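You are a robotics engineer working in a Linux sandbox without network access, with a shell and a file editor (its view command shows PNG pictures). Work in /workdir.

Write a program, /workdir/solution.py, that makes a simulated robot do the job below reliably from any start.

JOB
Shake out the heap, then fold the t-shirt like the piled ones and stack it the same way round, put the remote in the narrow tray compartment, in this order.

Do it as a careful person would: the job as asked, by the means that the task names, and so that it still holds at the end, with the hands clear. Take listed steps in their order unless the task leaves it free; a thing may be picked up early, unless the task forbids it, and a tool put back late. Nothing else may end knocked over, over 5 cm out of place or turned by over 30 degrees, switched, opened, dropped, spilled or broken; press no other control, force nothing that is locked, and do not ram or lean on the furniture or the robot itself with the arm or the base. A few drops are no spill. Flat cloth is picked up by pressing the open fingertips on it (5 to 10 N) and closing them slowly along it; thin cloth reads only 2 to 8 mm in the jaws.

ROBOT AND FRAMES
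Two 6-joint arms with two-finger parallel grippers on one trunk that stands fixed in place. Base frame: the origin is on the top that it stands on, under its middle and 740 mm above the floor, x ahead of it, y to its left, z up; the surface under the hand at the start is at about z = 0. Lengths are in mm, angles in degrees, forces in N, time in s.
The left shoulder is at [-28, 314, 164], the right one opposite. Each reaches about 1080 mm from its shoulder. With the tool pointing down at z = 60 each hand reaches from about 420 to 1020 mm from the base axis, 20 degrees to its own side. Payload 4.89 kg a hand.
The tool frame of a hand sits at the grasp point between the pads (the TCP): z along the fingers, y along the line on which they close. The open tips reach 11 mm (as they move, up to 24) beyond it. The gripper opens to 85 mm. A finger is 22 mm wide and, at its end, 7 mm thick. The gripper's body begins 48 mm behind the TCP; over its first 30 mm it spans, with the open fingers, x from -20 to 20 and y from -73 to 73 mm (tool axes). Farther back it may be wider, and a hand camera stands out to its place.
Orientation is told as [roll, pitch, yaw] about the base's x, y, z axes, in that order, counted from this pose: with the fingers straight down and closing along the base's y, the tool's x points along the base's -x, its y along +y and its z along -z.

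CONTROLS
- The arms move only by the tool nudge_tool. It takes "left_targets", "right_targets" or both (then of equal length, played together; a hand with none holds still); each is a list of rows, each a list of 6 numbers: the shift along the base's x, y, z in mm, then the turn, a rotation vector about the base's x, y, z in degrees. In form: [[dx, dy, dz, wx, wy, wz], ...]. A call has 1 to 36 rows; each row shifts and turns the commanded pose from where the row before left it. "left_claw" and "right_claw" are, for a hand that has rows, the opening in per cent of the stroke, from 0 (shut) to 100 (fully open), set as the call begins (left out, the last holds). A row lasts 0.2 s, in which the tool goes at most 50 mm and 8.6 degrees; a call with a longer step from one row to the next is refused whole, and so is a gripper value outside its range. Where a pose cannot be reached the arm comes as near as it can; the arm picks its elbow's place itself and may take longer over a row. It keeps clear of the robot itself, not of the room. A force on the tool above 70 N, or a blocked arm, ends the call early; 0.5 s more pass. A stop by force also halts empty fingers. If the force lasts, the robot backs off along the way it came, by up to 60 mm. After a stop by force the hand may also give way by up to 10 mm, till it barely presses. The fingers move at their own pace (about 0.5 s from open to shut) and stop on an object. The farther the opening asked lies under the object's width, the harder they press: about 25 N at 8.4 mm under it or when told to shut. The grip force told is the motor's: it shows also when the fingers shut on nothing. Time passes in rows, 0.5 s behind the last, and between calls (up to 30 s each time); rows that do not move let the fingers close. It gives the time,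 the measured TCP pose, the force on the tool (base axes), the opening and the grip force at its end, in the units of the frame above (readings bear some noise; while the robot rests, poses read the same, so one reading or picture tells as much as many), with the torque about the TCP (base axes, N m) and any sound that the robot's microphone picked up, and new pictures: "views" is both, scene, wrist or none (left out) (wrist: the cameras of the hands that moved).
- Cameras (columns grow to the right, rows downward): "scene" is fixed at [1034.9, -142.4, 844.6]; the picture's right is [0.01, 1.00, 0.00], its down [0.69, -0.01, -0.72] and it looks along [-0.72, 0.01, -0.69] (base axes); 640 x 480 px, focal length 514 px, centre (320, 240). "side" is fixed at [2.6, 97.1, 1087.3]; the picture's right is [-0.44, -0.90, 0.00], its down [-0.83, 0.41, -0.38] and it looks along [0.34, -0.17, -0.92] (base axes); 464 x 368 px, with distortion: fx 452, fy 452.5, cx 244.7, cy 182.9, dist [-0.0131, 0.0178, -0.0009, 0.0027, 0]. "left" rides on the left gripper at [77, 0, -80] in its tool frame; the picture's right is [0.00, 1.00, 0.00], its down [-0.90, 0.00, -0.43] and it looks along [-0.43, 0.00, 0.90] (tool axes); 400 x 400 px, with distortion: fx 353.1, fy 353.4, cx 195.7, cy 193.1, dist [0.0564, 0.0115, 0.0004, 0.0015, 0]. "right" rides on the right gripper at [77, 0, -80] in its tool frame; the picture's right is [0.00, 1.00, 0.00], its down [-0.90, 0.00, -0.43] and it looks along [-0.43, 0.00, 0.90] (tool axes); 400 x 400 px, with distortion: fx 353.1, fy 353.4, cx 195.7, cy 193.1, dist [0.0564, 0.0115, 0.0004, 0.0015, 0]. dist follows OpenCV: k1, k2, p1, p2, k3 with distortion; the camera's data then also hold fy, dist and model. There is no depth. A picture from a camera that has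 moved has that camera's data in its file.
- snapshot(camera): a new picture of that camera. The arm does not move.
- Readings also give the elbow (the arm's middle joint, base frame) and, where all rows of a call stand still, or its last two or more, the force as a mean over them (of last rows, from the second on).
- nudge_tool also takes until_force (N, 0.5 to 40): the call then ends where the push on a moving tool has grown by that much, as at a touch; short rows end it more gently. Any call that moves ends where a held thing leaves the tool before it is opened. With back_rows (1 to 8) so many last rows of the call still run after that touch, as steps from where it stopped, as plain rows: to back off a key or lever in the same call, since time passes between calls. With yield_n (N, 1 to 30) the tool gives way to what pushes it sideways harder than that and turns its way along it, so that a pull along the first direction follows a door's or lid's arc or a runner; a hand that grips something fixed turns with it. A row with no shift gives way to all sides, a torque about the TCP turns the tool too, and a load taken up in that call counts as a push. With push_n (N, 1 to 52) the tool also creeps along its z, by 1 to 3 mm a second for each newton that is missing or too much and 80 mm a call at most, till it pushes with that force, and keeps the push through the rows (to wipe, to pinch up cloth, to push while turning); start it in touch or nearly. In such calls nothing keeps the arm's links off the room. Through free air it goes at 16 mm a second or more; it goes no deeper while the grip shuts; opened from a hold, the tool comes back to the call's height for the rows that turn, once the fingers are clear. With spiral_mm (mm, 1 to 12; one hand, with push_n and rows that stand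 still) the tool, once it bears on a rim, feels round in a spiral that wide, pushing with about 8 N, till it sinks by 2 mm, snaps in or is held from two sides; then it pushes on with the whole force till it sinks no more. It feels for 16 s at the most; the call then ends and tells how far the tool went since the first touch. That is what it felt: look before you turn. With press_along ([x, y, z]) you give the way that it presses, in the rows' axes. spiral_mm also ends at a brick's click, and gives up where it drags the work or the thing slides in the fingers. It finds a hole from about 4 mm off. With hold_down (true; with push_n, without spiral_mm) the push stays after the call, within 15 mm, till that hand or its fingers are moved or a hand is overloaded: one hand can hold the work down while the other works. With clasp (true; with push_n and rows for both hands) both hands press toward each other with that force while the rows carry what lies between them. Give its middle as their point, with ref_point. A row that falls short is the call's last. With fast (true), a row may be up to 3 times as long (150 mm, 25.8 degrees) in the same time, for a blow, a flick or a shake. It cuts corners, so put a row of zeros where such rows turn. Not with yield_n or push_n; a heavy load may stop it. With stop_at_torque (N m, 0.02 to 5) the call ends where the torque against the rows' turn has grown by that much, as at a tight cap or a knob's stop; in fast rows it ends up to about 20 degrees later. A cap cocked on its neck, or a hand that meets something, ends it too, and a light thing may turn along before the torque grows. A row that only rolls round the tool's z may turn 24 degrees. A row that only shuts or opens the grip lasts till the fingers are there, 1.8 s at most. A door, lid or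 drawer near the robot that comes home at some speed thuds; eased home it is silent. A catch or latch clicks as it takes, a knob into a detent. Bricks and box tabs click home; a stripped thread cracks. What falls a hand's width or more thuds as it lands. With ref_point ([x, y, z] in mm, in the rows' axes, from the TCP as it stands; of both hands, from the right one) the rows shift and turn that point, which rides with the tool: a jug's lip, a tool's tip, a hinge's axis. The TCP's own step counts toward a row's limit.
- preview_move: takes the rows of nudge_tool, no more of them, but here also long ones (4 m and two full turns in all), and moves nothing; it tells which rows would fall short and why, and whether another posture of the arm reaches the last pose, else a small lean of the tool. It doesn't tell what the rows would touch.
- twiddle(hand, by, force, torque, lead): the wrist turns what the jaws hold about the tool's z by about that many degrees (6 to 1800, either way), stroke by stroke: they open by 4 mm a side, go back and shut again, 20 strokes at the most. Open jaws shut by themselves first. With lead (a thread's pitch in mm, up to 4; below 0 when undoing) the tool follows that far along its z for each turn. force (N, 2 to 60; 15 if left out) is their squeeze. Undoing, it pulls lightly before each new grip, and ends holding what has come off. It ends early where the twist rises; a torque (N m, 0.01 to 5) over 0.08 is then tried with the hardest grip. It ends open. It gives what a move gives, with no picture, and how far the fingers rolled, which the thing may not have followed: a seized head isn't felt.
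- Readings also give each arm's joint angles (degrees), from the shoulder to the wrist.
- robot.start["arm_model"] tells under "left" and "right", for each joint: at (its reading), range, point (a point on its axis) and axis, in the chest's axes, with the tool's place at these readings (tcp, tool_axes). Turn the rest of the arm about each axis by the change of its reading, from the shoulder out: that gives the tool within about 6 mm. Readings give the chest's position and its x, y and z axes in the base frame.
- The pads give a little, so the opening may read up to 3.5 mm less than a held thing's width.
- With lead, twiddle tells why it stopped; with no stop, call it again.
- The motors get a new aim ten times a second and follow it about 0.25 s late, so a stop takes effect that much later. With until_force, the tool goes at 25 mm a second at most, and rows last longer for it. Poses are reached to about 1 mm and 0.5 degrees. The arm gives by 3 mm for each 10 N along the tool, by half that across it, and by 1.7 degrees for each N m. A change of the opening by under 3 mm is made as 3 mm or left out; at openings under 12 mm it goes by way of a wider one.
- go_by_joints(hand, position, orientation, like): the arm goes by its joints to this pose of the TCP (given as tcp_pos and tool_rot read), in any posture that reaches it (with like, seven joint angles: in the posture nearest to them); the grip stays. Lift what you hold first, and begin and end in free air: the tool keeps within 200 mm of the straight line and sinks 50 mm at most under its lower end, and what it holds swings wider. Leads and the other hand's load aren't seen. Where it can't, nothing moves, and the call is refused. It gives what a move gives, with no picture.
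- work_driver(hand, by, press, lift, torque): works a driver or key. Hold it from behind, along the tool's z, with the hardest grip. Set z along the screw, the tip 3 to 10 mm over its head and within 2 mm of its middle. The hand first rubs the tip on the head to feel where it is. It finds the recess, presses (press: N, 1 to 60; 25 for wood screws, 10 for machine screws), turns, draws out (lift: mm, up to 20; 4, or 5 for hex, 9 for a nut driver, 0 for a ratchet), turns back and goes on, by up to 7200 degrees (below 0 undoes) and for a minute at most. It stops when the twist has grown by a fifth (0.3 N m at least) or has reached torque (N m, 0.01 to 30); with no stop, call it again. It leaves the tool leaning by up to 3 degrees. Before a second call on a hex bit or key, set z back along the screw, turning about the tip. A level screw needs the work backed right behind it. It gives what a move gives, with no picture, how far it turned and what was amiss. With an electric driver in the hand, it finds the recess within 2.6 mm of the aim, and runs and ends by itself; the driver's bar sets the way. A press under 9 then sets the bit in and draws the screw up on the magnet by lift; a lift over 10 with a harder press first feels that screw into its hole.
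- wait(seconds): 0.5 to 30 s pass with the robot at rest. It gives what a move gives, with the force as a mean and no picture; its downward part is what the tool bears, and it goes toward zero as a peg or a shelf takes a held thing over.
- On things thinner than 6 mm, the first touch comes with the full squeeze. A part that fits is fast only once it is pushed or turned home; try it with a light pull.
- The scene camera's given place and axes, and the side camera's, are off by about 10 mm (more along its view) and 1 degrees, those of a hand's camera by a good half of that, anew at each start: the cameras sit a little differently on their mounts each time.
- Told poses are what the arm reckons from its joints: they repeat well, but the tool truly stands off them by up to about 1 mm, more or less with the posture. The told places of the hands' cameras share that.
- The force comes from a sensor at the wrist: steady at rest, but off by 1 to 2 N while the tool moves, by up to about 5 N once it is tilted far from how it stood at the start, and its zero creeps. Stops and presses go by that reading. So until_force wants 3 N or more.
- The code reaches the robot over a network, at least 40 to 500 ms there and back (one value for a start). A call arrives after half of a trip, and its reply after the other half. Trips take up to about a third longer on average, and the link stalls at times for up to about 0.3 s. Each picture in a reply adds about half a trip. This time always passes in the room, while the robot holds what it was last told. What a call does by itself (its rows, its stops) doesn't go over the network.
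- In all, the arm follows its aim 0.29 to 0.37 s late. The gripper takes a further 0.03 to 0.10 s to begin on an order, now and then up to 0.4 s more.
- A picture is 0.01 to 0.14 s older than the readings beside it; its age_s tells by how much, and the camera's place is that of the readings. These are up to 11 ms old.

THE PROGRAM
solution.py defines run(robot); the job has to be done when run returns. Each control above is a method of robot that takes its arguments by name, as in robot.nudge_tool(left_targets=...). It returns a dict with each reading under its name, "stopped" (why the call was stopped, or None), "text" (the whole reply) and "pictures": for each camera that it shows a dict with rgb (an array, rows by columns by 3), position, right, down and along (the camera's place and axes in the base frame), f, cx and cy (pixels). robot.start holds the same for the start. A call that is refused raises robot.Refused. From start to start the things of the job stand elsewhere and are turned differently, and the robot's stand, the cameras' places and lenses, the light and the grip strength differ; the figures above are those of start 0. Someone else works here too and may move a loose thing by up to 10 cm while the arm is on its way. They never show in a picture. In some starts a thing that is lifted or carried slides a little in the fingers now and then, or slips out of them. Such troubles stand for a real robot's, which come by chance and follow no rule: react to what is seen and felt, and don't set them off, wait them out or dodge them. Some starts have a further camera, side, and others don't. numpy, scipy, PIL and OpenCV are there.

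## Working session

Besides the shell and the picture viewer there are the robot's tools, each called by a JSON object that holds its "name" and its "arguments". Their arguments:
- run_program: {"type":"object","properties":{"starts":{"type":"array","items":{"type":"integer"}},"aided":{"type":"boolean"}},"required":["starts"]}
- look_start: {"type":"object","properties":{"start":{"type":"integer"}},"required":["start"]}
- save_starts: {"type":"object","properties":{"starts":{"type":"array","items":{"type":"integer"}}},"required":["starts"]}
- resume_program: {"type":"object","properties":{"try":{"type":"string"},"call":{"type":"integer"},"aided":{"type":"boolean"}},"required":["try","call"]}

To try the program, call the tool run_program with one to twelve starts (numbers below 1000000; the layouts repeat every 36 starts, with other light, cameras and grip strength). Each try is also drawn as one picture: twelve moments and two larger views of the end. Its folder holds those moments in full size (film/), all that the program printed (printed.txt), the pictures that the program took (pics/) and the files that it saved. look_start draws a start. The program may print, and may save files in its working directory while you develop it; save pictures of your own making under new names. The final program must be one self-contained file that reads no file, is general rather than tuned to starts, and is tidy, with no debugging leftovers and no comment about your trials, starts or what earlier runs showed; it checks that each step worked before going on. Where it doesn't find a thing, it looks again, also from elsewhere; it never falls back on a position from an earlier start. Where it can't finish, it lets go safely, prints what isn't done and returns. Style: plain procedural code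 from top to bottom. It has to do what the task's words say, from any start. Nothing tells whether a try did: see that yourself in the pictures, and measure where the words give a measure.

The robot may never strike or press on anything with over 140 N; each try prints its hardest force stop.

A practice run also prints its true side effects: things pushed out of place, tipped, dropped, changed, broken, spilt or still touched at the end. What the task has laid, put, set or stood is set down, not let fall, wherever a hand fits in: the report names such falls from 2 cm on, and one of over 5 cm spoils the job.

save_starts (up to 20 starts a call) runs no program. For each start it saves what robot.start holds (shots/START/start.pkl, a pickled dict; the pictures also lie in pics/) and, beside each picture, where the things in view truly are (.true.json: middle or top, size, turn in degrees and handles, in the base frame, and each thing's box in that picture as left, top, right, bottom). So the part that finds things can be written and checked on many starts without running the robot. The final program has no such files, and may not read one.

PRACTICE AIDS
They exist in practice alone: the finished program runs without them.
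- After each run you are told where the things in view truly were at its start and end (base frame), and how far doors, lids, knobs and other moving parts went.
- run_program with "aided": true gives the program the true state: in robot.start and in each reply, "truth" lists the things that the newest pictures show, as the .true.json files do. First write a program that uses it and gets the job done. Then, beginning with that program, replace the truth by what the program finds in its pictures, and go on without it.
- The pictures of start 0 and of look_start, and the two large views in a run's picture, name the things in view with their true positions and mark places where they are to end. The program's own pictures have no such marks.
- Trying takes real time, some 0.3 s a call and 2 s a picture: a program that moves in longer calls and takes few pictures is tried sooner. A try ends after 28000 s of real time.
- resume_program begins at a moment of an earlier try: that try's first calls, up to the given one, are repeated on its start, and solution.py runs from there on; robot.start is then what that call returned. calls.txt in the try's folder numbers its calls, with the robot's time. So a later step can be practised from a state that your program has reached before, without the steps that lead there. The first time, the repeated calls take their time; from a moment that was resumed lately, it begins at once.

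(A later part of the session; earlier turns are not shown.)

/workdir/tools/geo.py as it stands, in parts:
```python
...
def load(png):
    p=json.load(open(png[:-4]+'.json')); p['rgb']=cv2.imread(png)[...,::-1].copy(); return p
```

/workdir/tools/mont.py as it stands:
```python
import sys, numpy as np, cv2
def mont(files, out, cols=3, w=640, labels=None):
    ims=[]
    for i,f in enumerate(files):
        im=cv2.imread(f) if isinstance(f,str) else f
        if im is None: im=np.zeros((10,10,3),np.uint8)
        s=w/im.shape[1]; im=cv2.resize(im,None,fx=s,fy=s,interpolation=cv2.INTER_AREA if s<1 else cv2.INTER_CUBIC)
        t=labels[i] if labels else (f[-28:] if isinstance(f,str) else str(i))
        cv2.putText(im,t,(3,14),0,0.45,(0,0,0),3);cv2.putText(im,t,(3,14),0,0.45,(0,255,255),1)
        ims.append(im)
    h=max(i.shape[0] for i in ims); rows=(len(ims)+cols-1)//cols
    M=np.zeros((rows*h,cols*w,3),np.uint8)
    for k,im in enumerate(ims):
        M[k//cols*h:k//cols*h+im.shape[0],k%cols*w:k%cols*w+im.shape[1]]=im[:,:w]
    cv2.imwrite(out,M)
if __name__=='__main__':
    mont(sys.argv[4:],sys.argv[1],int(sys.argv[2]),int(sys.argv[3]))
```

```bash
cd /workdir && python3 - <<'E'
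import json,glob,collections
names=collections.Counter()
for s in range(36):
    for f in glob.glob(f'shots/{s}/pics/*.true.json'):
        for t in json.load(open(f))['things']:
            names[t['name']]+=1
            if t['name'] not in ('teal t-shirt','remote','narrow tray compartment','show tray','folded t-shirt'): print(s,f[-22:],t)
print(names)
E
python3 tools/mont.py viz/a.png 3 640 shots/{27,28,31,2,4,20}/pics/000_scene.png
```

```text
1 ics/000_side.true.json {'name': 'shop rag', 'centre': [717.0, -972.0, 221.0], 'corners': [[826.0, -864.0, 221.0], [606.0, -858.0, 221.0], [601.0, -1076.0, 221.0], [821.0, -1082.0, 221.0]], 'top_z': 223.0, 'own_corners': [[606.0, -858.0, 221.0], [601.0, -1076.0, 221.0], [821.0, -1082.0, 221.0], [826.0, -864.0, 221.0]], 'lies_open': 1.0}
1 cs/000_scene.true.json {'name': 'shop rag', 'centre': [717.0, -972.0, 221.0], 'corners': [[826.0, -864.0, 221.0], [606.0, -858.0, 221.0], [601.0, -1076.0, 221.0], [821.0, -1082.0, 221.0]], 'top_z': 223.0, 'own_corners': [[606.0, -858.0, 221.0], [601.0, -1076.0, 221.0], [821.0, -1082.0, 221.0], [826.0, -864.0, 221.0]], 'lies_open': 1.0, 'box': [0, 343, 85, 469]}
1 cs/000_right.true.json {'name': 'shop rag', 'centre': [717.0, -972.0, 221.0], 'corners': [[826.0, -864.0, 221.0], [606.0, -858.0, 221.0], [601.0, -1076.0, 221.0], [821.0, -1082.0, 221.0]], 'top_z': 223.0, 'own_corners': [[606.0, -858.0, 221.0], [601.0, -1076.0, 221.0], [821.0, -1082.0, 221.0], [826.0, -864.0, 221.0]], 'lies_open': 1.0, 'box': [53, 391, 208, 404]}
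1 ics/000_left.true.json {'name': 'shop rag', 'centre': [717.0, -972.0, 221.0], 'corners': [[826.0, -864.0, 221.0], [606.0, -858.0, 221.0], [601.0, -1076.0, 221.0], [821.0, -1082.0, 221.0]], 'top_z': 223.0, 'own_corners': [[606.0, -858.0, 221.0], [601.0, -1076.0, 221.0], [821.0, -1082.0, 221.0], [826.0, -864.0, 221.0]], 'lies_open': 1.0}
5 ics/000_side.true.json {'name': 'shop rag', 'centre': [717.0, -972.0, 221.0], 'corners': [[826.0, -864.0, 221.0], [606.0, -858.0, 221.0], [601.0, -1076.0, 221.0], [821.0, -1082.0, 221.0]], 'top_z': 223.0, 'own_corners': [[606.0, -858.0, 221.0], [601.0, -1076.0, 221.0], [821.0, -1082.0, 221.0], [826.0, -864.0, 221.0]], 'lies_open': 1.0, 'box': [0, 323, 20, 381]}
5 cs/000_scene.true.json {'name': 'shop rag', 'centre': [717.0, -972.0, 221.0], 'corners': [[826.0, -864.0, 221.0], [606.0, -858.0, 221.0], [601.0, -1076.0, 221.0], [821.0, -1082.0, 221.0]], 'top_z': 223.0, 'own_corners': [[606.0, -858.0, 221.0], [601.0, -1076.0, 221.0], [821.0, -1082.0, 221.0], [826.0, -864.0, 221.0]], 'lies_open': 1.0}
5 cs/000_right.true.json {'name': 'shop rag', 'centre': [717.0, -972.0, 221.0], 'corners': [[826.0, -864.0, 221.0], [606.0, -858.0, 221.0], [601.0, -1076.0, 221.0], [821.0, -1082.0, 221.0]], 'top_z': 223.0, 'own_corners': [[606.0, -858.0, 221.0], [601.0, -1076.0, 221.0], [821.0, -1082.0, 221.0], [826.0, -864.0, 221.0]], 'lies_open': 1.0}
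5 ics/000_left.true.json {'name': 'shop rag', 'centre': [717.0, -972.0, 221.0], 'corners': [[826.0, -864.0, 221.0], [606.0, -858.0, 221.0], [601.0, -1076.0, 221.0], [821.0, -1082.0, 221.0]], 'top_z': 223.0, 'own_corners': [[606.0, -858.0, 221.0], [601.0, -1076.0, 221.0], [821.0, -1082.0, 221.0], [826.0, -864.0, 221.0]], 'lies_open': 1.0}
16 ics/000_side.true.json {'name': 'shop rag', 'centre': [717.0, -972.0, 221.0], 'corners': [[826.0, -864.0, 221.0], [606.0, -858.0, 221.0], [601.0, -1076.0, 221.0], [821.0, -1082.0, 221.0]], 'top_z': 223.0, 'own_corners': [[606.0, -858.0, 221.0], [601.0, -1076.0, 221.0], [821.0, -1082.0, 221.0], [826.0, -864.0, 221.0]], 'lies_open': 1.0, 'box': [0, -15, 12, -8]}
16 cs/000_scene.true.json {'name': 'shop rag', 'centre': [717.0, -972.0, 221.0], 'corners': [[826.0, -864.0, 221.0], [606.0, -858.0, 221.0], [601.0, -1076.0, 221.0], [821.0, -1082.0, 221.0]], 'top_z': 223.0, 'own_corners': [[606.0, -858.0, 221.0], [601.0, -1076.0, 221.0], [821.0, -1082.0, 221.0], [826.0, -864.0, 221.0]], 'lies_open': 1.0}
16 cs/000_right.true.json {'name': 'shop rag', 'centre': [717.0, -972.0, 221.0], 'corners': [[826.0, -864.0, 221.0], [606.0, -858.0, 221.0], [601.0, -1076.0, 221.0], [821.0, -1082.0, 221.0]], 'top_z': 223.0, 'own_corners': [[606.0, -858.0, 221.0], [601.0, -1076.0, 221.0], [821.0, -1082.0, 221.0], [826.0, -864.0, 221.0]], 'lies_open': 1.0}
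16 ics/000_left.true.json {'name': 'shop rag', 'centre': [717.0, -972.0, 221.0], 'corners': [[826.0, -864.0, 221.0], [606.0, -858.0, 221.0], [601.0, -1076.0, 221.0], [821.0, -1082.0, 221.0]], 'top_z': 223.0, 'own_corners': [[606.0, -858.0, 221.0], [601.0, -1076.0, 221.0], [821.0, -1082.0, 221.0], [826.0, -864.0, 221.0]], 'lies_open': 1.0}
18 ics/000_side.true.json {'name': 'shop rag', 'centre': [717.0, -972.0, 221.0], 'corners': [[826.0, -864.0, 221.0], [606.0, -858.0, 221.0], [601.0, -1076.0, 221.0], [821.0, -1082.0, 221.0]], 'top_z': 223.0, 'own_corners': [[606.0, -858.0, 221.0], [601.0, -1076.0, 221.0], [821.0, -1082.0, 221.0], [826.0, -864.0, 221.0]], 'lies_open': 1.0}
18 cs/000_scene.true.json {'name': 'shop rag', 'centre': [717.0, -972.0, 221.0], 'corners': [[826.0, -864.0, 221.0], [606.0, -858.0, 221.0], [601.0, -1076.0, 221.0], [821.0, -1082.0, 221.0]], 'top_z': 223.0, 'own_corners': [[606.0, -858.0, 221.0], [601.0, -1076.0, 221.0], [821.0, -1082.0, 221.0], [826.0, -864.0, 221.0]], 'lies_open': 1.0, 'box': [0, 342, 67, 470]}
18 cs/000_right.true.json {'name': 'shop rag', 'centre': [717.0, -972.0, 221.0], 'corners': [[826.0, -864.0, 221.0], [606.0, -858.0, 221.0], [601.0, -1076.0, 221.0], [821.0, -1082.0, 221.0]], 'top_z': 223.0, 'own_corners': [[606.0, -858.0, 221.0], [601.0, -1076.0, 221.0], [821.0, -1082.0, 221.0], [826.0, -864.0, 221.0]], 'lies_open': 1.0}
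18 ics/000_left.true.json {'name': 'shop rag', 'centre': [717.0, -972.0, 221.0], 'corners': [[826.0, -864.0, 221.0], [606.0, -858.0, 221.0], [601.0, -1076.0, 221.0], [821.0, -1082.0, 221.0]], 'top_z': 223.0, 'own_corners': [[606.0, -858.0, 221.0], [601.0, -1076.0, 221.0], [821.0, -1082.0, 221.0], [826.0, -864.0, 221.0]], 'lies_open': 1.0}
19 ics/000_side.true.json {'name': 'shop rag', 'centre': [717.0, -972.0, 221.0], 'corners': [[826.0, -864.0, 221.0], [606.0, -858.0, 221.0], [601.0, -1076.0, 221.0], [821.0, -1082.0, 221.0]], 'top_z': 223.0, 'own_corners': [[606.0, -858.0, 221.0], [601.0, -1076.0, 221.0], [821.0, -1082.0, 221.0], [826.0, -864.0, 221.0]], 'lies_open': 1.0}
19 cs/000_scene.true.json {'name': 'shop rag', 'centre': [717.0, -972.0, 221.0], 'corners': [[826.0, -864.0, 221.0], [606.0, -858.0, 221.0], [601.0, -1076.0, 221.0], [821.0, -1082.0, 221.0]], 'top_z': 223.0, 'own_corners': [[606.0, -858.0, 221.0], [601.0, -1076.0, 221.0], [821.0, -1082.0, 221.0], [826.0, -864.0, 221.0]], 'lies_open': 1.0, 'box': [12, 430, 133, 480]}
19 cs/000_right.true.json {'name': 'shop rag', 'centre': [717.0, -972.0, 221.0], 'corners': [[826.0, -864.0, 221.0], [606.0, -858.0, 221.0], [601.0, -1076.0, 221.0], [821.0, -1082.0, 221.0]], 'top_z': 223.0, 'own_corners': [[606.0, -858.0, 221.0], [601.0, -1076.0, 221.0], [821.0, -1082.0, 221.0], [826.0, -864.0, 221.0]], 'lies_open': 1.0}
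19 ics/000_left.true.json {'name': 'shop rag', 'centre': [717.0, -972.0, 221.0], 'corners': [[826.0, -864.0, 221.0], [606.0, -858.0, 221.0], [601.0, -1076.0, 221.0], [821.0, -1082.0, 221.0]], 'top_z': 223.0, 'own_corners': [[606.0, -858.0, 221.0], [601.0, -1076.0, 221.0], [821.0, -1082.0, 221.0], [826.0, -864.0, 221.0]], 'lies_open': 1.0}
27 ics/000_side.true.json {'name': 'shop rag', 'centre': [717.0, -972.0, 221.0], 'corners': [[826.0, -864.0, 221.0], [606.0, -858.0, 221.0], [601.0, -1076.0, 221.0], [821.0, -1082.0, 221.0]], 'top_z': 223.0, 'own_corners': [[606.0, -858.0, 221.0], [601.0, -1076.0, 221.0], [821.0, -1082.0, 221.0], [826.0, -864.0, 221.0]], 'lies_open': 1.0}
27 cs/000_scene.true.json {'name': 'shop rag', 'centre': [717.0, -972.0, 221.0], 'corners': [[826.0, -864.0, 221.0], [606.0, -858.0, 221.0], [601.0, -1076.0, 221.0], [821.0, -1082.0, 221.0]], 'top_z': 223.0, 'own_corners': [[606.0, -858.0, 221.0], [601.0, -1076.0, 221.0], [821.0, -1082.0, 221.0], [826.0, -864.0, 221.0]], 'lies_open': 1.0, 'box': [61, 451, 127, 480]}
27 cs/000_right.true.json {'name': 'shop rag', 'centre': [717.0, -972.0, 221.0], 'corners': [[826.0, -864.0, 221.0], [606.0, -858.0, 221.0], [601.0, -1076.0, 221.0], [821.0, -1082.0, 221.0]], 'top_z': 223.0, 'own_corners': [[606.0, -858.0, 221.0], [601.0, -1076.0, 221.0], [821.0, -1082.0, 221.0], [826.0, -864.0, 221.0]], 'lies_open': 1.0}
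27 ics/000_left.true.json {'name': 'shop rag', 'centre': [717.0, -972.0, 221.0], 'corners': [[826.0, -864.0, 221.0], [606.0, -858.0, 221.0], [601.0, -1076.0, 221.0], [821.0, -1082.0, 221.0]], 'top_z': 223.0, 'own_corners': [[606.0, -858.0, 221.0], [601.0, -1076.0, 221.0], [821.0, -1082.0, 221.0], [826.0, -864.0, 221.0]], 'lies_open': 1.0}
28 ics/000_side.true.json {'name': 'shop rag', 'centre': [717.0, -972.0, 221.0], 'corners': [[826.0, -864.0, 221.0], [606.0, -858.0, 221.0], [601.0, -1076.0, 221.0], [821.0, -1082.0, 221.0]], 'top_z': 223.0, 'own_corners': [[606.0, -858.0, 221.0], [601.0, -1076.0, 221.0], [821.0, -1082.0, 221.0], [826.0, -864.0, 221.0]], 'lies_open': 1.0}
28 cs/000_scene.true.json {'name': 'shop rag', 'centre': [717.0, -972.0, 221.0], 'corners': [[826.0, -864.0, 221.0], [606.0, -858.0, 221.0], [601.0, -1076.0, 221.0], [821.0, -1082.0, 221.0]], 'top_z': 223.0, 'own_corners': [[606.0, -858.0, 221.0], [601.0, -1076.0, 221.0], [821.0, -1082.0, 221.0], [826.0, -864.0, 221.0]], 'lies_open': 1.0, 'box': [0, 296, 28, 337]}
28 cs/000_right.true.json {'name': 'shop rag', 'centre': [717.0, -972.0, 221.0], 'corners': [[826.0, -864.0, 221.0], [606.0, -858.0, 221.0], [601.0, -1076.0, 221.0], [821.0, -1082.0, 221.0]], 'top_z': 223.0, 'own_corners': [[606.0, -858.0, 221.0], [601.0, -1076.0, 221.0], [821.0, -1082.0, 221.0], [826.0, -864.0, 221.0]], 'lies_open': 1.0}
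28 ics/000_left.true.json {'name': 'shop rag', 'centre': [717.0, -972.0, 221.0], 'corners': [[826.0, -864.0, 221.0], [606.0, -858.0, 221.0], [601.0, -1076.0, 221.0], [821.0, -1082.0, 221.0]], 'top_z': 223.0, 'own_corners': [[606.0, -858.0, 221.0], [601.0, -1076.0, 221.0], [821.0, -1082.0, 221.0], [826.0, -864.0, 221.0]], 'lies_open': 1.0}
31 ics/000_side.true.json {'name': 'shop rag', 'centre': [717.0, -972.0, 221.0], 'corners': [[826.0, -864.0, 221.0], [606.0, -858.0, 221.0], [601.0, -1076.0, 221.0], [821.0, -1082.0, 221.0]], 'top_z': 223.0, 'own_corners': [[606.0, -858.0, 221.0], [601.0, -1076.0, 221.0], [821.0, -1082.0, 221.0], [826.0, -864.0, 221.0]], 'lies_open': 1.0}
31 cs/000_scene.true.json {'name': 'shop rag', 'centre': [717.0, -972.0, 221.0], 'corners': [[826.0, -864.0, 221.0], [606.0, -858.0, 221.0], [601.0, -1076.0, 221.0], [821.0, -1082.0, 221.0]], 'top_z': 223.0, 'own_corners': [[606.0, -858.0, 221.0], [601.0, -1076.0, 221.0], [821.0, -1082.0, 221.0], [826.0, -864.0, 221.0]], 'lies_open': 1.0, 'box': [69, 444, 147, 480]}
31 cs/000_right.true.json {'name': 'shop rag', 'centre': [717.0, -972.0, 221.0], 'corners': [[826.0, -864.0, 221.0], [606.0, -858.0, 221.0], [601.0, -1076.0, 221.0], [821.0, -1082.0, 221.0]], 'top_z': 223.0, 'own_corners': [[606.0, -858.0, 221.0], [601.0, -1076.0, 221.0], [821.0, -1082.0, 221.0], [826.0, -864.0, 221.0]], 'lies_open': 1.0, 'box': [27, 392, 198, 405]}
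31 ics/000_left.true.json {'name': 'shop rag', 'centre': [717.0, -972.0, 221.0], 'corners': [[826.0, -864.0, 221.0], [606.0, -858.0, 221.0], [601.0, -1076.0, 221.0], [821.0, -1082.0, 221.0]], 'top_z': 223.0, 'own_corners': [[606.0, -858.0, 221.0], [601.0, -1076.0, 221.0], [821.0, -1082.0, 221.0], [826.0, -864.0, 221.0]], 'lies_open': 1.0}
32 ics/000_side.true.json {'name': 'shop rag', 'centre': [717.0, -972.0, 221.0], 'corners': [[826.0, -864.0, 221.0], [606.0, -858.0, 221.0], [601.0, -1076.0, 221.0], [821.0, -1082.0, 221.0]], 'top_z': 223.0, 'own_corners': [[606.0, -858.0, 221.0], [601.0, -1076.0, 221.0], [821.0, -1082.0, 221.0], [826.0, -864.0, 221.0]], 'lies_open': 1.0, 'box': [364, -16, 406, 1]}
32 cs/000_scene.true.json {'name': 'shop rag', 'centre': [717.0, -972.0, 221.0], 'corners': [[826.0, -864.0, 221.0], [606.0, -858.0, 221.0], [601.0, -1076.0, 221.0], [821.0, -1082.0, 221.0]], 'top_z': 223.0, 'own_corners': [[606.0, -858.0, 221.0], [601.0, -1076.0, 221.0], [821.0, -1082.0, 221.0], [826.0, -864.0, 221.0]], 'lies_open': 1.0, 'box': [0, 255, 11, 265]}
32 cs/000_right.true.json {'name': 'shop rag', 'centre': [717.0, -972.0, 221.0], 'corners': [[826.0, -864.0, 221.0], [606.0, -858.0, 221.0], [601.0, -1076.0, 221.0], [821.0, -1082.0, 221.0]], 'top_z': 223.0, 'own_corners': [[606.0, -858.0, 221.0], [601.0, -1076.0, 221.0], [821.0, -1082.0, 221.0], [826.0, -864.0, 221.0]], 'lies_open': 1.0}
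32 ics/000_left.true.json {'name': 'shop rag', 'centre': [717.0, -972.0, 221.0], 'corners': [[826.0, -864.0, 221.0], [606.0, -858.0, 221.0], [601.0, -1076.0, 221.0], [821.0, -1082.0, 221.0]], 'top_z': 223.0, 'own_corners': [[606.0, -858.0, 221.0], [601.0, -1076.0, 221.0], [821.0, -1082.0, 221.0], [826.0, -864.0, 221.0]], 'lies_open': 1.0}
34 ics/000_side.true.json {'name': 'shop rag', 'centre': [717.0, -972.0, 221.0], 'corners': [[826.0, -864.0, 221.0], [606.0, -858.0, 221.0], [601.0, -1076.0, 221.0], [821.0, -1082.0, 221.0]], 'top_z': 223.0, 'own_corners': [[606.0, -858.0, 221.0], [601.0, -1076.0, 221.0], [821.0, -1082.0, 221.0], [826.0, -864.0, 221.0]], 'lies_open': 1.0}
34 cs/000_scene.true.json {'name': 'shop rag', 'centre': [717.0, -972.0, 221.0], 'corners': [[826.0, -864.0, 221.0], [606.0, -858.0, 221.0], [601.0, -1076.0, 221.0], [821.0, -1082.0, 221.0]], 'top_z': 223.0, 'own_corners': [[606.0, -858.0, 221.0], [601.0, -1076.0, 221.0], [821.0, -1082.0, 221.0], [826.0, -864.0, 221.0]], 'lies_open': 1.0, 'box': [26, 449, 101, 480]}
34 cs/000_right.true.json {'name': 'shop rag', 'centre': [717.0, -972.0, 221.0], 'corners': [[826.0, -864.0, 221.0], [606.0, -858.0, 221.0], [601.0, -1076.0, 221.0], [821.0, -1082.0, 221.0]], 'top_z': 223.0, 'own_corners': [[606.0, -858.0, 221.0], [601.0, -1076.0, 221.0], [821.0, -1082.0, 221.0], [826.0, -864.0, 221.0]], 'lies_open': 1.0}
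34 ics/000_left.true.json {'name': 'shop rag', 'centre': [717.0, -972.0, 221.0], 'corners': [[826.0, -864.0, 221.0], [606.0, -858.0, 221.0], [601.0, -1076.0, 221.0], [821.0, -1082.0, 221.0]], 'top_z': 223.0, 'own_corners': [[606.0, -858.0, 221.0], [601.0, -1076.0, 221.0], [821.0, -1082.0, 221.0], [826.0, -864.0, 221.0]], 'lies_open': 1.0}
Counter({'folded t-shirt': 152, 'teal t-shirt': 144, 'remote': 144, 'narrow tray compartment': 144, 'show tray': 100, 'shop rag': 40})
```

View /workdir/viz/a.png

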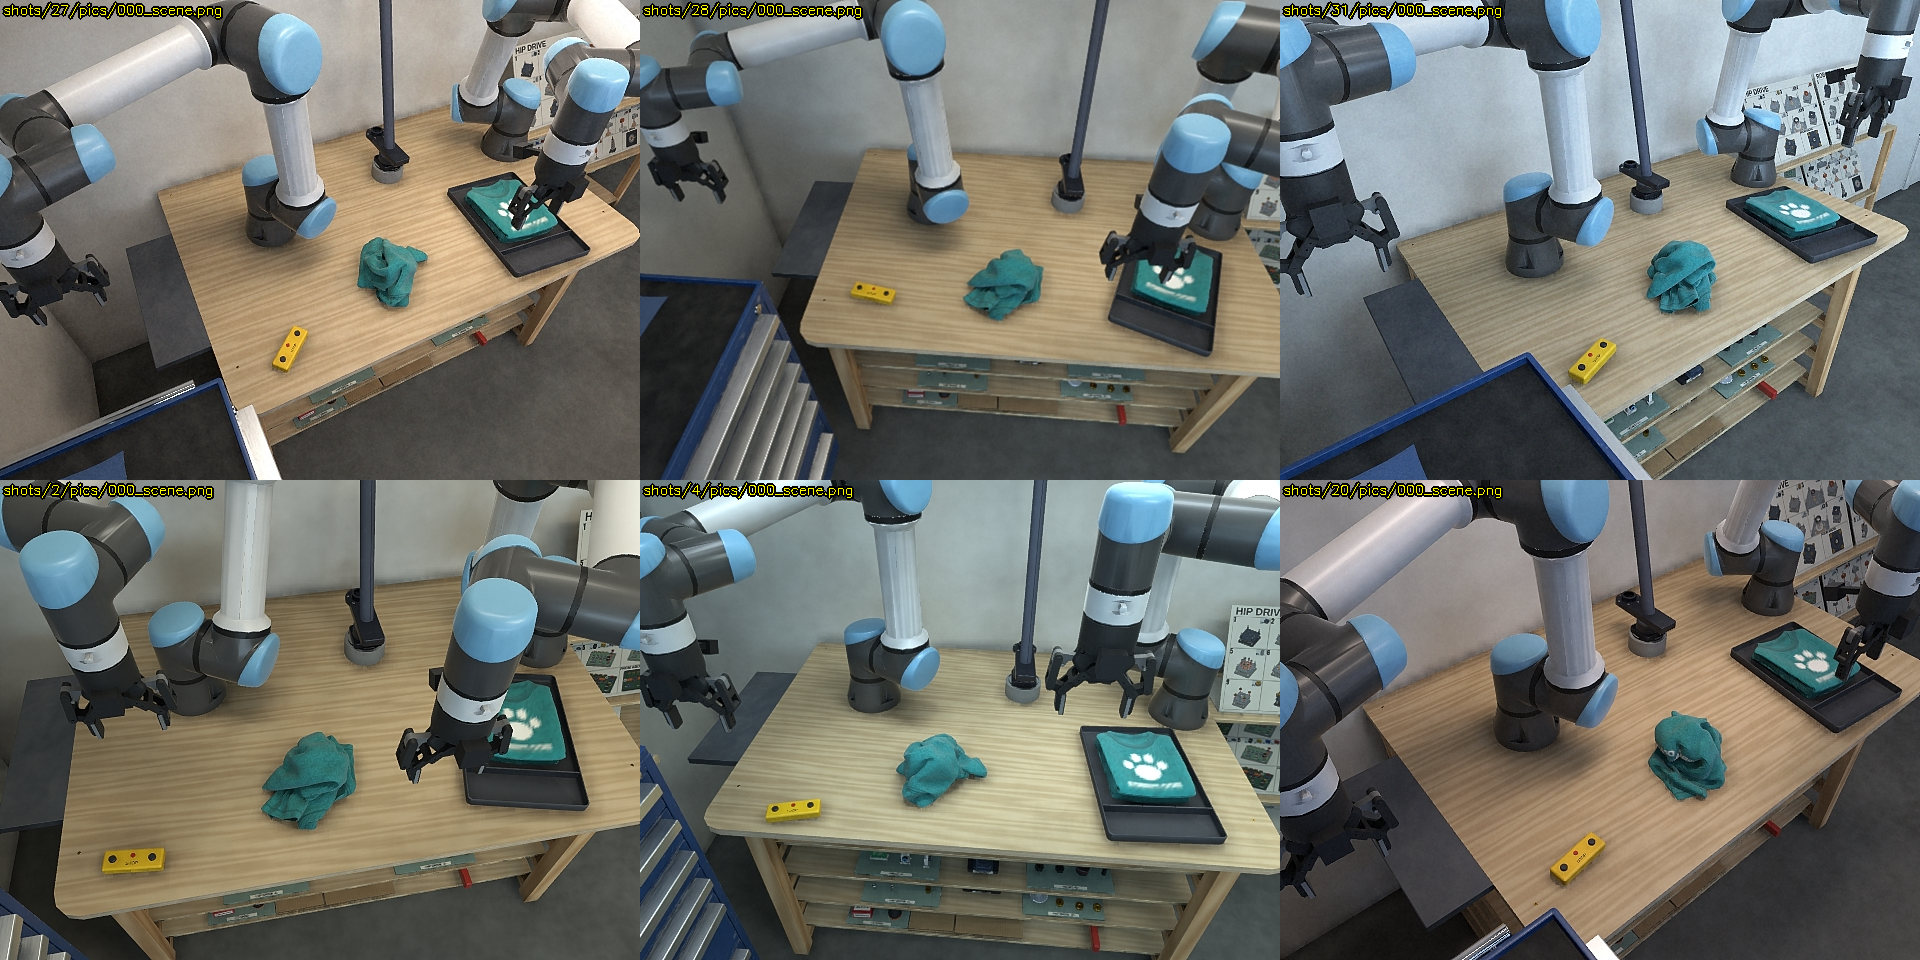

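```bash
cd /workdir && ls -la . p tools && cat mk.sh && cat p/10_head.py p/20_arms.py
```

```text
.:
total 64
drwxr-xr-x 10 agent agent  4096 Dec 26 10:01 .
drwxr-xr-x 22 root  root   4096 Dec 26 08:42 ..
-rwxr-xr-x  1 agent agent    53 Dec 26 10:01 mk.sh
drwxr-xr-x  2 agent agent  4096 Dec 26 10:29 p
drwxr-xr-x  2 agent agent  4096 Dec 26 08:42 pics
drwxr-xr-x 15 agent agent  4096 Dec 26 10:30 runs
drwxr-xr-x 38 agent agent  4096 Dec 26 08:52 shots
-rw-r--r--  1 agent agent 17879 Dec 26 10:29 solution.py
drwxr-xr-x  2 agent agent  4096 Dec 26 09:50 src
drwxr-xr-x  3 agent agent  4096 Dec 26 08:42 start0
drwxr-xr-x  2 agent agent  4096 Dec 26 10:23 tools
drwxr-xr-x  2 agent agent  4096 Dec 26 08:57 viz

p:
total 44
drwxr-xr-x  2 agent agent  4096 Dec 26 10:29 .
drwxr-xr-x 10 agent agent  4096 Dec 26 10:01 ..
-rw-r--r--  1 agent agent   728 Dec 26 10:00 10_head.py
-rw-r--r--  1 agent agent 11420 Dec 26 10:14 20_arms.py
-rw-r--r--  1 agent agent  3380 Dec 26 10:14 30_hands.py
-rw-r--r--  1 agent agent   744 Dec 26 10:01 dev.py
-rw-r--r--  1 agent agent  1607 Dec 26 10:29 e10.py
-rw-r--r--  1 agent agent  2661 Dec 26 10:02 e8.py
-rw-r--r--  1 agent agent  1009 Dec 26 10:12 e9.py

tools:
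total 36
drwxr-xr-x  2 agent agent 4096 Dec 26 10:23 .
drwxr-xr-x 10 agent agent 4096 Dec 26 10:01 ..
-rw-r--r--  1 agent agent 2951 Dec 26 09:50 dry.py
-rw-r--r--  1 agent agent 1319 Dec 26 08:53 geo.py
-rwxr-xr-x  1 agent agent  222 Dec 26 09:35 last.sh
-rw-r--r--  1 agent agent  882 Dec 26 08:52 mont.py
-rw-r--r--  1 agent agent  347 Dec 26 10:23 ov.py
-rw-r--r--  1 agent agent 1268 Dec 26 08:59 ws.py
-rw-r--r--  1 agent agent  860 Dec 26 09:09 ws2.py
#!/bin/bash
cd /workdir/p; cat "$@" > ../solution.py
"""Shake out a heaped t-shirt, fold it, stack it on the pile, and put the remote in the tray."""
import cv2
import numpy as np
from scipy.spatial.transform import Rotation

HANDS = ("left", "right")
SIDE = {"left": 1.0, "right": -1.0}
UP = np.array([0.0, 0.0, 1.0])
FREE = (np.nan, np.nan)
state = {}


class Setback(Exception):
    """A step did not work, and the job has to be taken up again from a fresh look."""


def unit(v):
    return v / np.maximum(np.linalg.norm(v, axis=-1, keepdims=True), 1e-9)


def heading(degrees):
    return np.array([np.cos(np.radians(degrees)), np.sin(np.radians(degrees))])


def bearing(v):
    return np.degrees(np.arctan2(v[1], v[0]))


def across(v):
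    return np.array([-v[1], v[0]])


# ---------------------------------------------------------------- the arms
# A pose is [x, y, z, yaw, lean x, lean y]: the tool points down, is turned by the yaw, and its
# wrist then leans toward the vector (lean x, lean y) by that vector's length in degrees.

ARM_FOOT = np.array([60.0, -420.0, 164.0])
UPPER_ARM, FOREARM, WRIST_OFFSET, WRIST_LINK, HAND_LENGTH = 425.0, 392.0, 134.0, 100.0, 242.0
WALL_X, TABLE_FRONT = -222.0, 555.0
POLE = np.vstack([np.linspace([0, 0, 80], [-100, 0, 800], 14), [[0, 0, 30], [25, 0, 90], [-60, 0, 80]]])
POLE_RADII = np.r_[np.full(14, 26.0), 52, 35, 40]
LIMBS = [(2, 70), (3, 65), (7, 50), (3, 62), (7, 45), (3, 45), (3, 45), (4, 44), (3, 25), (2, 26), (1, 22), (2, 12)]
RADII = np.repeat([radius for _, radius in LIMBS], [count for count, _ in LIMBS]).astype(float)
LEANS = np.array([(13.0 * (i + j % 2 / 2), 11.3 * j) for i in range(-6, 7) for j in range(-6, 7)])
LEANS = LEANS[np.linalg.norm(LEANS, axis=1) < 67]


def pose_at(xy, z, yaw, lean=FREE):
    return np.array([xy[0], xy[1], z, yaw, lean[0], lean[1]], float)


def swing(lean):
    lean = np.atleast_2d(lean)
    return Rotation.from_rotvec(np.c_[-lean[:, 1], lean[:, 0], np.zeros(len(lean))], degrees=True)


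def tool_axes(poses):
    """The tool's axes (columns, in the base frame) for each pose."""
    poses = np.atleast_2d(poses)
    twist = Rotation.from_rotvec(np.outer(poses[:, 3], UP), degrees=True)
    return (swing(poses[:, 4:]) * twist).as_matrix() * [-1, 1, -1]


def pose_now(hand):
    reading = state["reading"]
    turn = Rotation.from_euler("xyz", reading[hand + "_tool_rot"], degrees=True)
    up = turn.apply(UP)
    lean = unit(up[:2]) * np.degrees(np.arccos(np.clip(up[2], -1, 1)))
    yaw = (swing(lean).inv() * turn).as_rotvec(degrees=True)[0, 2]
    joints = reading[hand + "_joint angles"]
    yaw += 360 * np.round((SIDE[hand] * (joints[6] - joints[0]) - yaw) / 360)
    return np.r_[reading[hand + "_tcp_pos"], yaw, lean]


def least_gap(a, a_radii, b, b_radii):
    """The least distance between two sets of balls."""
    square = (a * a).sum(-1)[..., :, None] + (b * b).sum(-1)[..., None, :] - 2 * a @ np.swapaxes(b, -1, -2)
    return (np.sqrt(np.maximum(square, 0)) - a_radii[:, None] - b_radii).min(axis=(-1, -2))


def arm_shape(hand, poses):
    """For each pose: the arm as balls, and the room in mm that its limits and the fixtures leave it."""
    poses = np.atleast_2d(poses) * [1, -SIDE[hand], 1, -SIDE[hand], 1, -SIDE[hand]]
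    tcp, (x, y, z) = poses[:, :3], np.moveaxis(tool_axes(poses), 2, 0)
    wrist = tcp - HAND_LENGTH * z
    away = wrist - ARM_FOOT
    radius = np.hypot(away[:, 0], away[:, 1])
    pan = np.arctan2(away[:, 1], away[:, 0]) - np.arcsin(WRIST_OFFSET / np.maximum(radius, WRIST_OFFSET))
    ahead = np.c_[np.cos(pan), np.sin(pan), np.zeros(len(pan))]
    aside = np.cross(UP, ahead)
    out = unit(np.cross(z, aside))
    fore = wrist - WRIST_LINK * out - WRIST_OFFSET * aside
    span = np.linalg.norm(fore - ARM_FOOT, axis=1)
    bend = np.arccos(np.clip((span ** 2 + UPPER_ARM ** 2 - FOREARM ** 2) / (2 * span * UPPER_ARM), -1, 1))
    lift = np.arctan2(fore[:, 2] - ARM_FOOT[2], ((fore - ARM_FOOT) * ahead).sum(1)) + bend
    elbow = ARM_FOOT + UPPER_ARM * (np.cos(lift)[:, None] * ahead + np.sin(lift)[:, None] * UP)
    foot = np.broadcast_to(ARM_FOOT, tcp.shape)
    ends = [(foot - 100 * UP, foot), (foot, foot + 153 * aside), (foot + 138 * aside, elbow + 138 * aside),
            (elbow + 153 * aside, elbow), (elbow + 7 * aside, fore + 7 * aside), (fore, fore + 134 * aside),
            (wrist - 110 * out, wrist), (wrist - 10 * z, tcp - 95 * z),
            (tcp - 55 * z - 32 * y, tcp - 55 * z + 32 * y), (tcp + 55 * x - 110 * z, tcp + 85 * x - 92 * z),
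            (tcp - 52 * x - 100 * z,) * 2, (tcp - 22 * y, tcp + 22 * y)]
    balls = np.concatenate([np.linspace(*pair, count, axis=1) for pair, (count, _) in zip(ends, LIMBS)], axis=1)
    balls *= [1, -SIDE[hand], 1]

    roll = np.degrees(np.arctan2((np.cross(x, out) * z).sum(1), -(x * out).sum(1)))
    roll += 360 * np.round((np.degrees(pan) - poses[:, 3] - roll) / 360)
    limb, size = balls[:, 5:], RADII[5:]
    cabinet = np.maximum(0, (limb - [530, -570, 230]) * [-1, 1, 1])
    table = np.maximum(0, limb[:, :-8, ::2] - [TABLE_FRONT, 0])
    room = np.min([
        (limb[..., 0] - size).min(1) - WALL_X + 10,
        (np.linalg.norm(cabinet, axis=2) - size).min(1),
        (np.linalg.norm(table, axis=2) - size[:-8]).min(1) + 15,
        least_gap(limb, size, POLE, POLE_RADII) + 10,
        least_gap(balls[:, :12], RADII[:12], balls[:, 25:], RADII[25:]),
        least_gap(balls[:, 15:25], RADII[15:25], balls[:, 32:], RADII[32:]) + 10,
        1.5 * (UPPER_ARM + FOREARM + 8 - span), span - 105, radius - 150,
        3 * (177 - np.abs(roll)), 300 * (0.99 - np.abs((z * aside).sum(1)) ** 2)], axis=0)
    return balls, room


def crowding(room):
    """What it costs to leave an arm so little room."""
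    return (np.maximum(0, 55 - room) / 12) ** 2 + 8 * np.maximum(0, 28 - room)


def room_for(paths):
    """The least room left along paths of equal length; a hand without one stays where it is."""
    shapes = {hand: arm_shape(hand, paths.get(hand, pose_now(hand))) for hand in HANDS}
    between = least_gap(shapes["left"][0], RADII, shapes["right"][0], RADII)
    return np.min([between] + [shapes[hand][1] for hand in paths], axis=0)


def best_poses(options, hover=0.0):
    """From {hand: (poses, costs)}, the poses that suit the arms best together, and their cost.
    Each has to leave room also when it is higher by hover."""
    kept = {}
    for hand in HANDS:
        poses, costs = options.get(hand, (pose_now(hand)[None], np.zeros(1)))
        balls, room = arm_shape(hand, poses)
        if hand in options:
            costs = costs + crowding(np.minimum(room, arm_shape(hand, shifted(poses, z=hover))[1]))
        order = np.argsort(costs)[:30]
        kept[hand] = poses[order], balls[order], costs[order]
    gaps = least_gap(kept["left"][1][:, None], RADII, kept["right"][1][None], RADII)
    total = kept["left"][2][:, None] + kept["right"][2] + crowding(gaps)
    pick = dict(zip(HANDS, np.unravel_index(total.argmin(), total.shape)))
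    return {hand: kept[hand][0][pick[hand]] for hand in options}, total.min()


def cheapest_chain(costs, leans):
    """Picks one lean for each key pose, so that the costs and the changes of lean stay low."""
    total, came_from = costs[0], []
    for k in range(1, len(costs)):
        steps = total[:, None] + ((leans[k - 1][:, None] - leans[k][None]) ** 2).sum(2) / 250
        came_from.append(steps.argmin(0))
        total = steps.min(0) + costs[k]
    chain = [total.argmin()]
    for back in came_from[::-1]:
        chain.append(back[chain[-1]])
    return chain[::-1]


def plan(ways, step=48.0, loose=False):
    """Rows of poses along each hand's waypoints. Leans are chosen where a waypoint leaves them FREE,
    on the way to such a waypoint, and with loose on the way to all."""
    keys = {hand: [pose_now(hand)] for hand in ways}
    given = {hand: [True] for hand in ways}
    for k in range(max(map(len, ways.values()))):
        legs = {hand: (keys[hand][-1], way[min(k, len(way) - 1)]) for hand, way in ways.items()}
        length = max(max(np.linalg.norm((b - a)[:3]) / step, np.linalg.norm(np.nan_to_num(b - a)[3:]) / 8)
                     for a, b in legs.values())
        count = max(1, int(np.ceil(length / 2)))
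        if length == 0 and k < max(map(len, ways.values())) - 1 and all(np.isnan(b[4]) for _, b in legs.values()):
            continue
        for hand, (a, b) in legs.items():
            ends = np.where(np.isnan(a), b, a), b
            keys[hand] += list(np.linspace(*ends, count + 1)[1:])
            fixed = not np.isnan(b[4])
            given[hand] += [fixed and not loose and not np.isnan(a[4])] * (count - 1) + [fixed]

    choices, balls, costs = {}, {}, {}
    for hand in ways:
        choices[hand] = [key[None] if fixed else np.c_[np.tile(key[:4], (len(LEANS), 1)), LEANS]
                         for key, fixed in zip(keys[hand], given[hand])]
        cuts = np.cumsum([len(c) for c in choices[hand]])[:-1]
        every = np.vstack(choices[hand])
        shape, room = arm_shape(hand, every)
        balls[hand] = np.split(shape, cuts)
        costs[hand] = np.split(crowding(room) + (every[:, 4:] ** 2).sum(1) / 1500, cuts)
    chosen = {hand: [arm_shape(hand, pose_now(hand))[0][0]] * len(keys[next(iter(ways))])
              for hand in HANDS if hand not in ways}
    for hand in list(ways) * len(ways):
        other = chosen.get(HANDS[hand == "left"])
        extra = [0 if other is None else crowding(least_gap(b, RADII, other[k], RADII))
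                 for k, b in enumerate(balls[hand])]
        chain = cheapest_chain([c + e for c, e in zip(costs[hand], extra)], [c[:, 4:] for c in choices[hand]])
        chosen[hand] = [b[i] for b, i in zip(balls[hand], chain)]
        keys[hand] = [c[i] for c, i in zip(choices[hand], chain)]

    paths = {hand: [] for hand in ways}
    for k in range(1, len(keys[next(iter(ways))])):
        legs = {hand: keys[hand][k - 1:k + 1] for hand in ways}
        count = int(np.ceil(max(max(np.linalg.norm((b - a)[:3]) / step, np.linalg.norm(turns_along([a, b])) / 8.2)
                                for a, b in legs.values()) - 0.01))
        for hand, (a, b) in legs.items():
            paths[hand] += list(np.linspace(a, b, max(count, not paths[hand]) + 1)[1:])
    return {hand: np.array(path) for hand, path in paths.items()}


def turns_along(poses):
    axes = Rotation.from_matrix(tool_axes(np.array(poses)))
    return (axes[1:] * axes[:-1].inv()).as_rotvec(degrees=True)


def play(paths, jaws=None, **options):
    """Runs rows of poses. jaws gives openings in mm."""
    count = len(next(iter(paths.values())))
    for first in range(0, count, 36):
        call = dict(options)
        for hand, path in paths.items():
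            poses = np.vstack([pose_now(hand) if first == 0 else path[first - 1], path[first:first + 36]])
            call[hand + "_targets"] = np.c_[np.diff(poses[:, :3], axis=0), turns_along(poses)].tolist()
            if first == 0 and hand in (jaws or {}):
                call[hand + "_claw"] = min(100.0, jaws[hand] / 0.85)
        state["reading"] = state["robot"].nudge_tool(**call)
        if state["reading"]["stopped"]:
            break
    return state["reading"]


def follow(paths, jaws=None, **options):
    """Runs rows of poses if they leave the arms room, and makes sure that the hands got to the end."""
    if room_for(paths).min() < min(12, room_for({hand: pose_now(hand) for hand in paths}).min() - 3):
        raise Setback("the arms have no room for a move")
    reading = play(paths, jaws, **options)
    miss = max(np.linalg.norm(pose_now(hand)[:3] - path[-1, :3]) for hand, path in paths.items())
    if miss > 12:
        raise Setback("a move fell short: %s" % (reading["stopped"] or "out of reach"))
    return reading


def move(ways, jaws=None, step=48.0, loose=False, **options):
    return follow(plan(ways, step, loose), jaws, **options)


def rest(hands, jaws=None, rows=1, **options):
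    return play({hand: np.tile(pose_now(hand), (rows, 1)) for hand in hands}, jaws, **options)


def shifted(pose, xy=(0, 0), z=0.0):
    return pose + np.r_[xy, z, 0, 0, 0]


def opening(hand):
    return state["reading"][hand + "_opening"]
```

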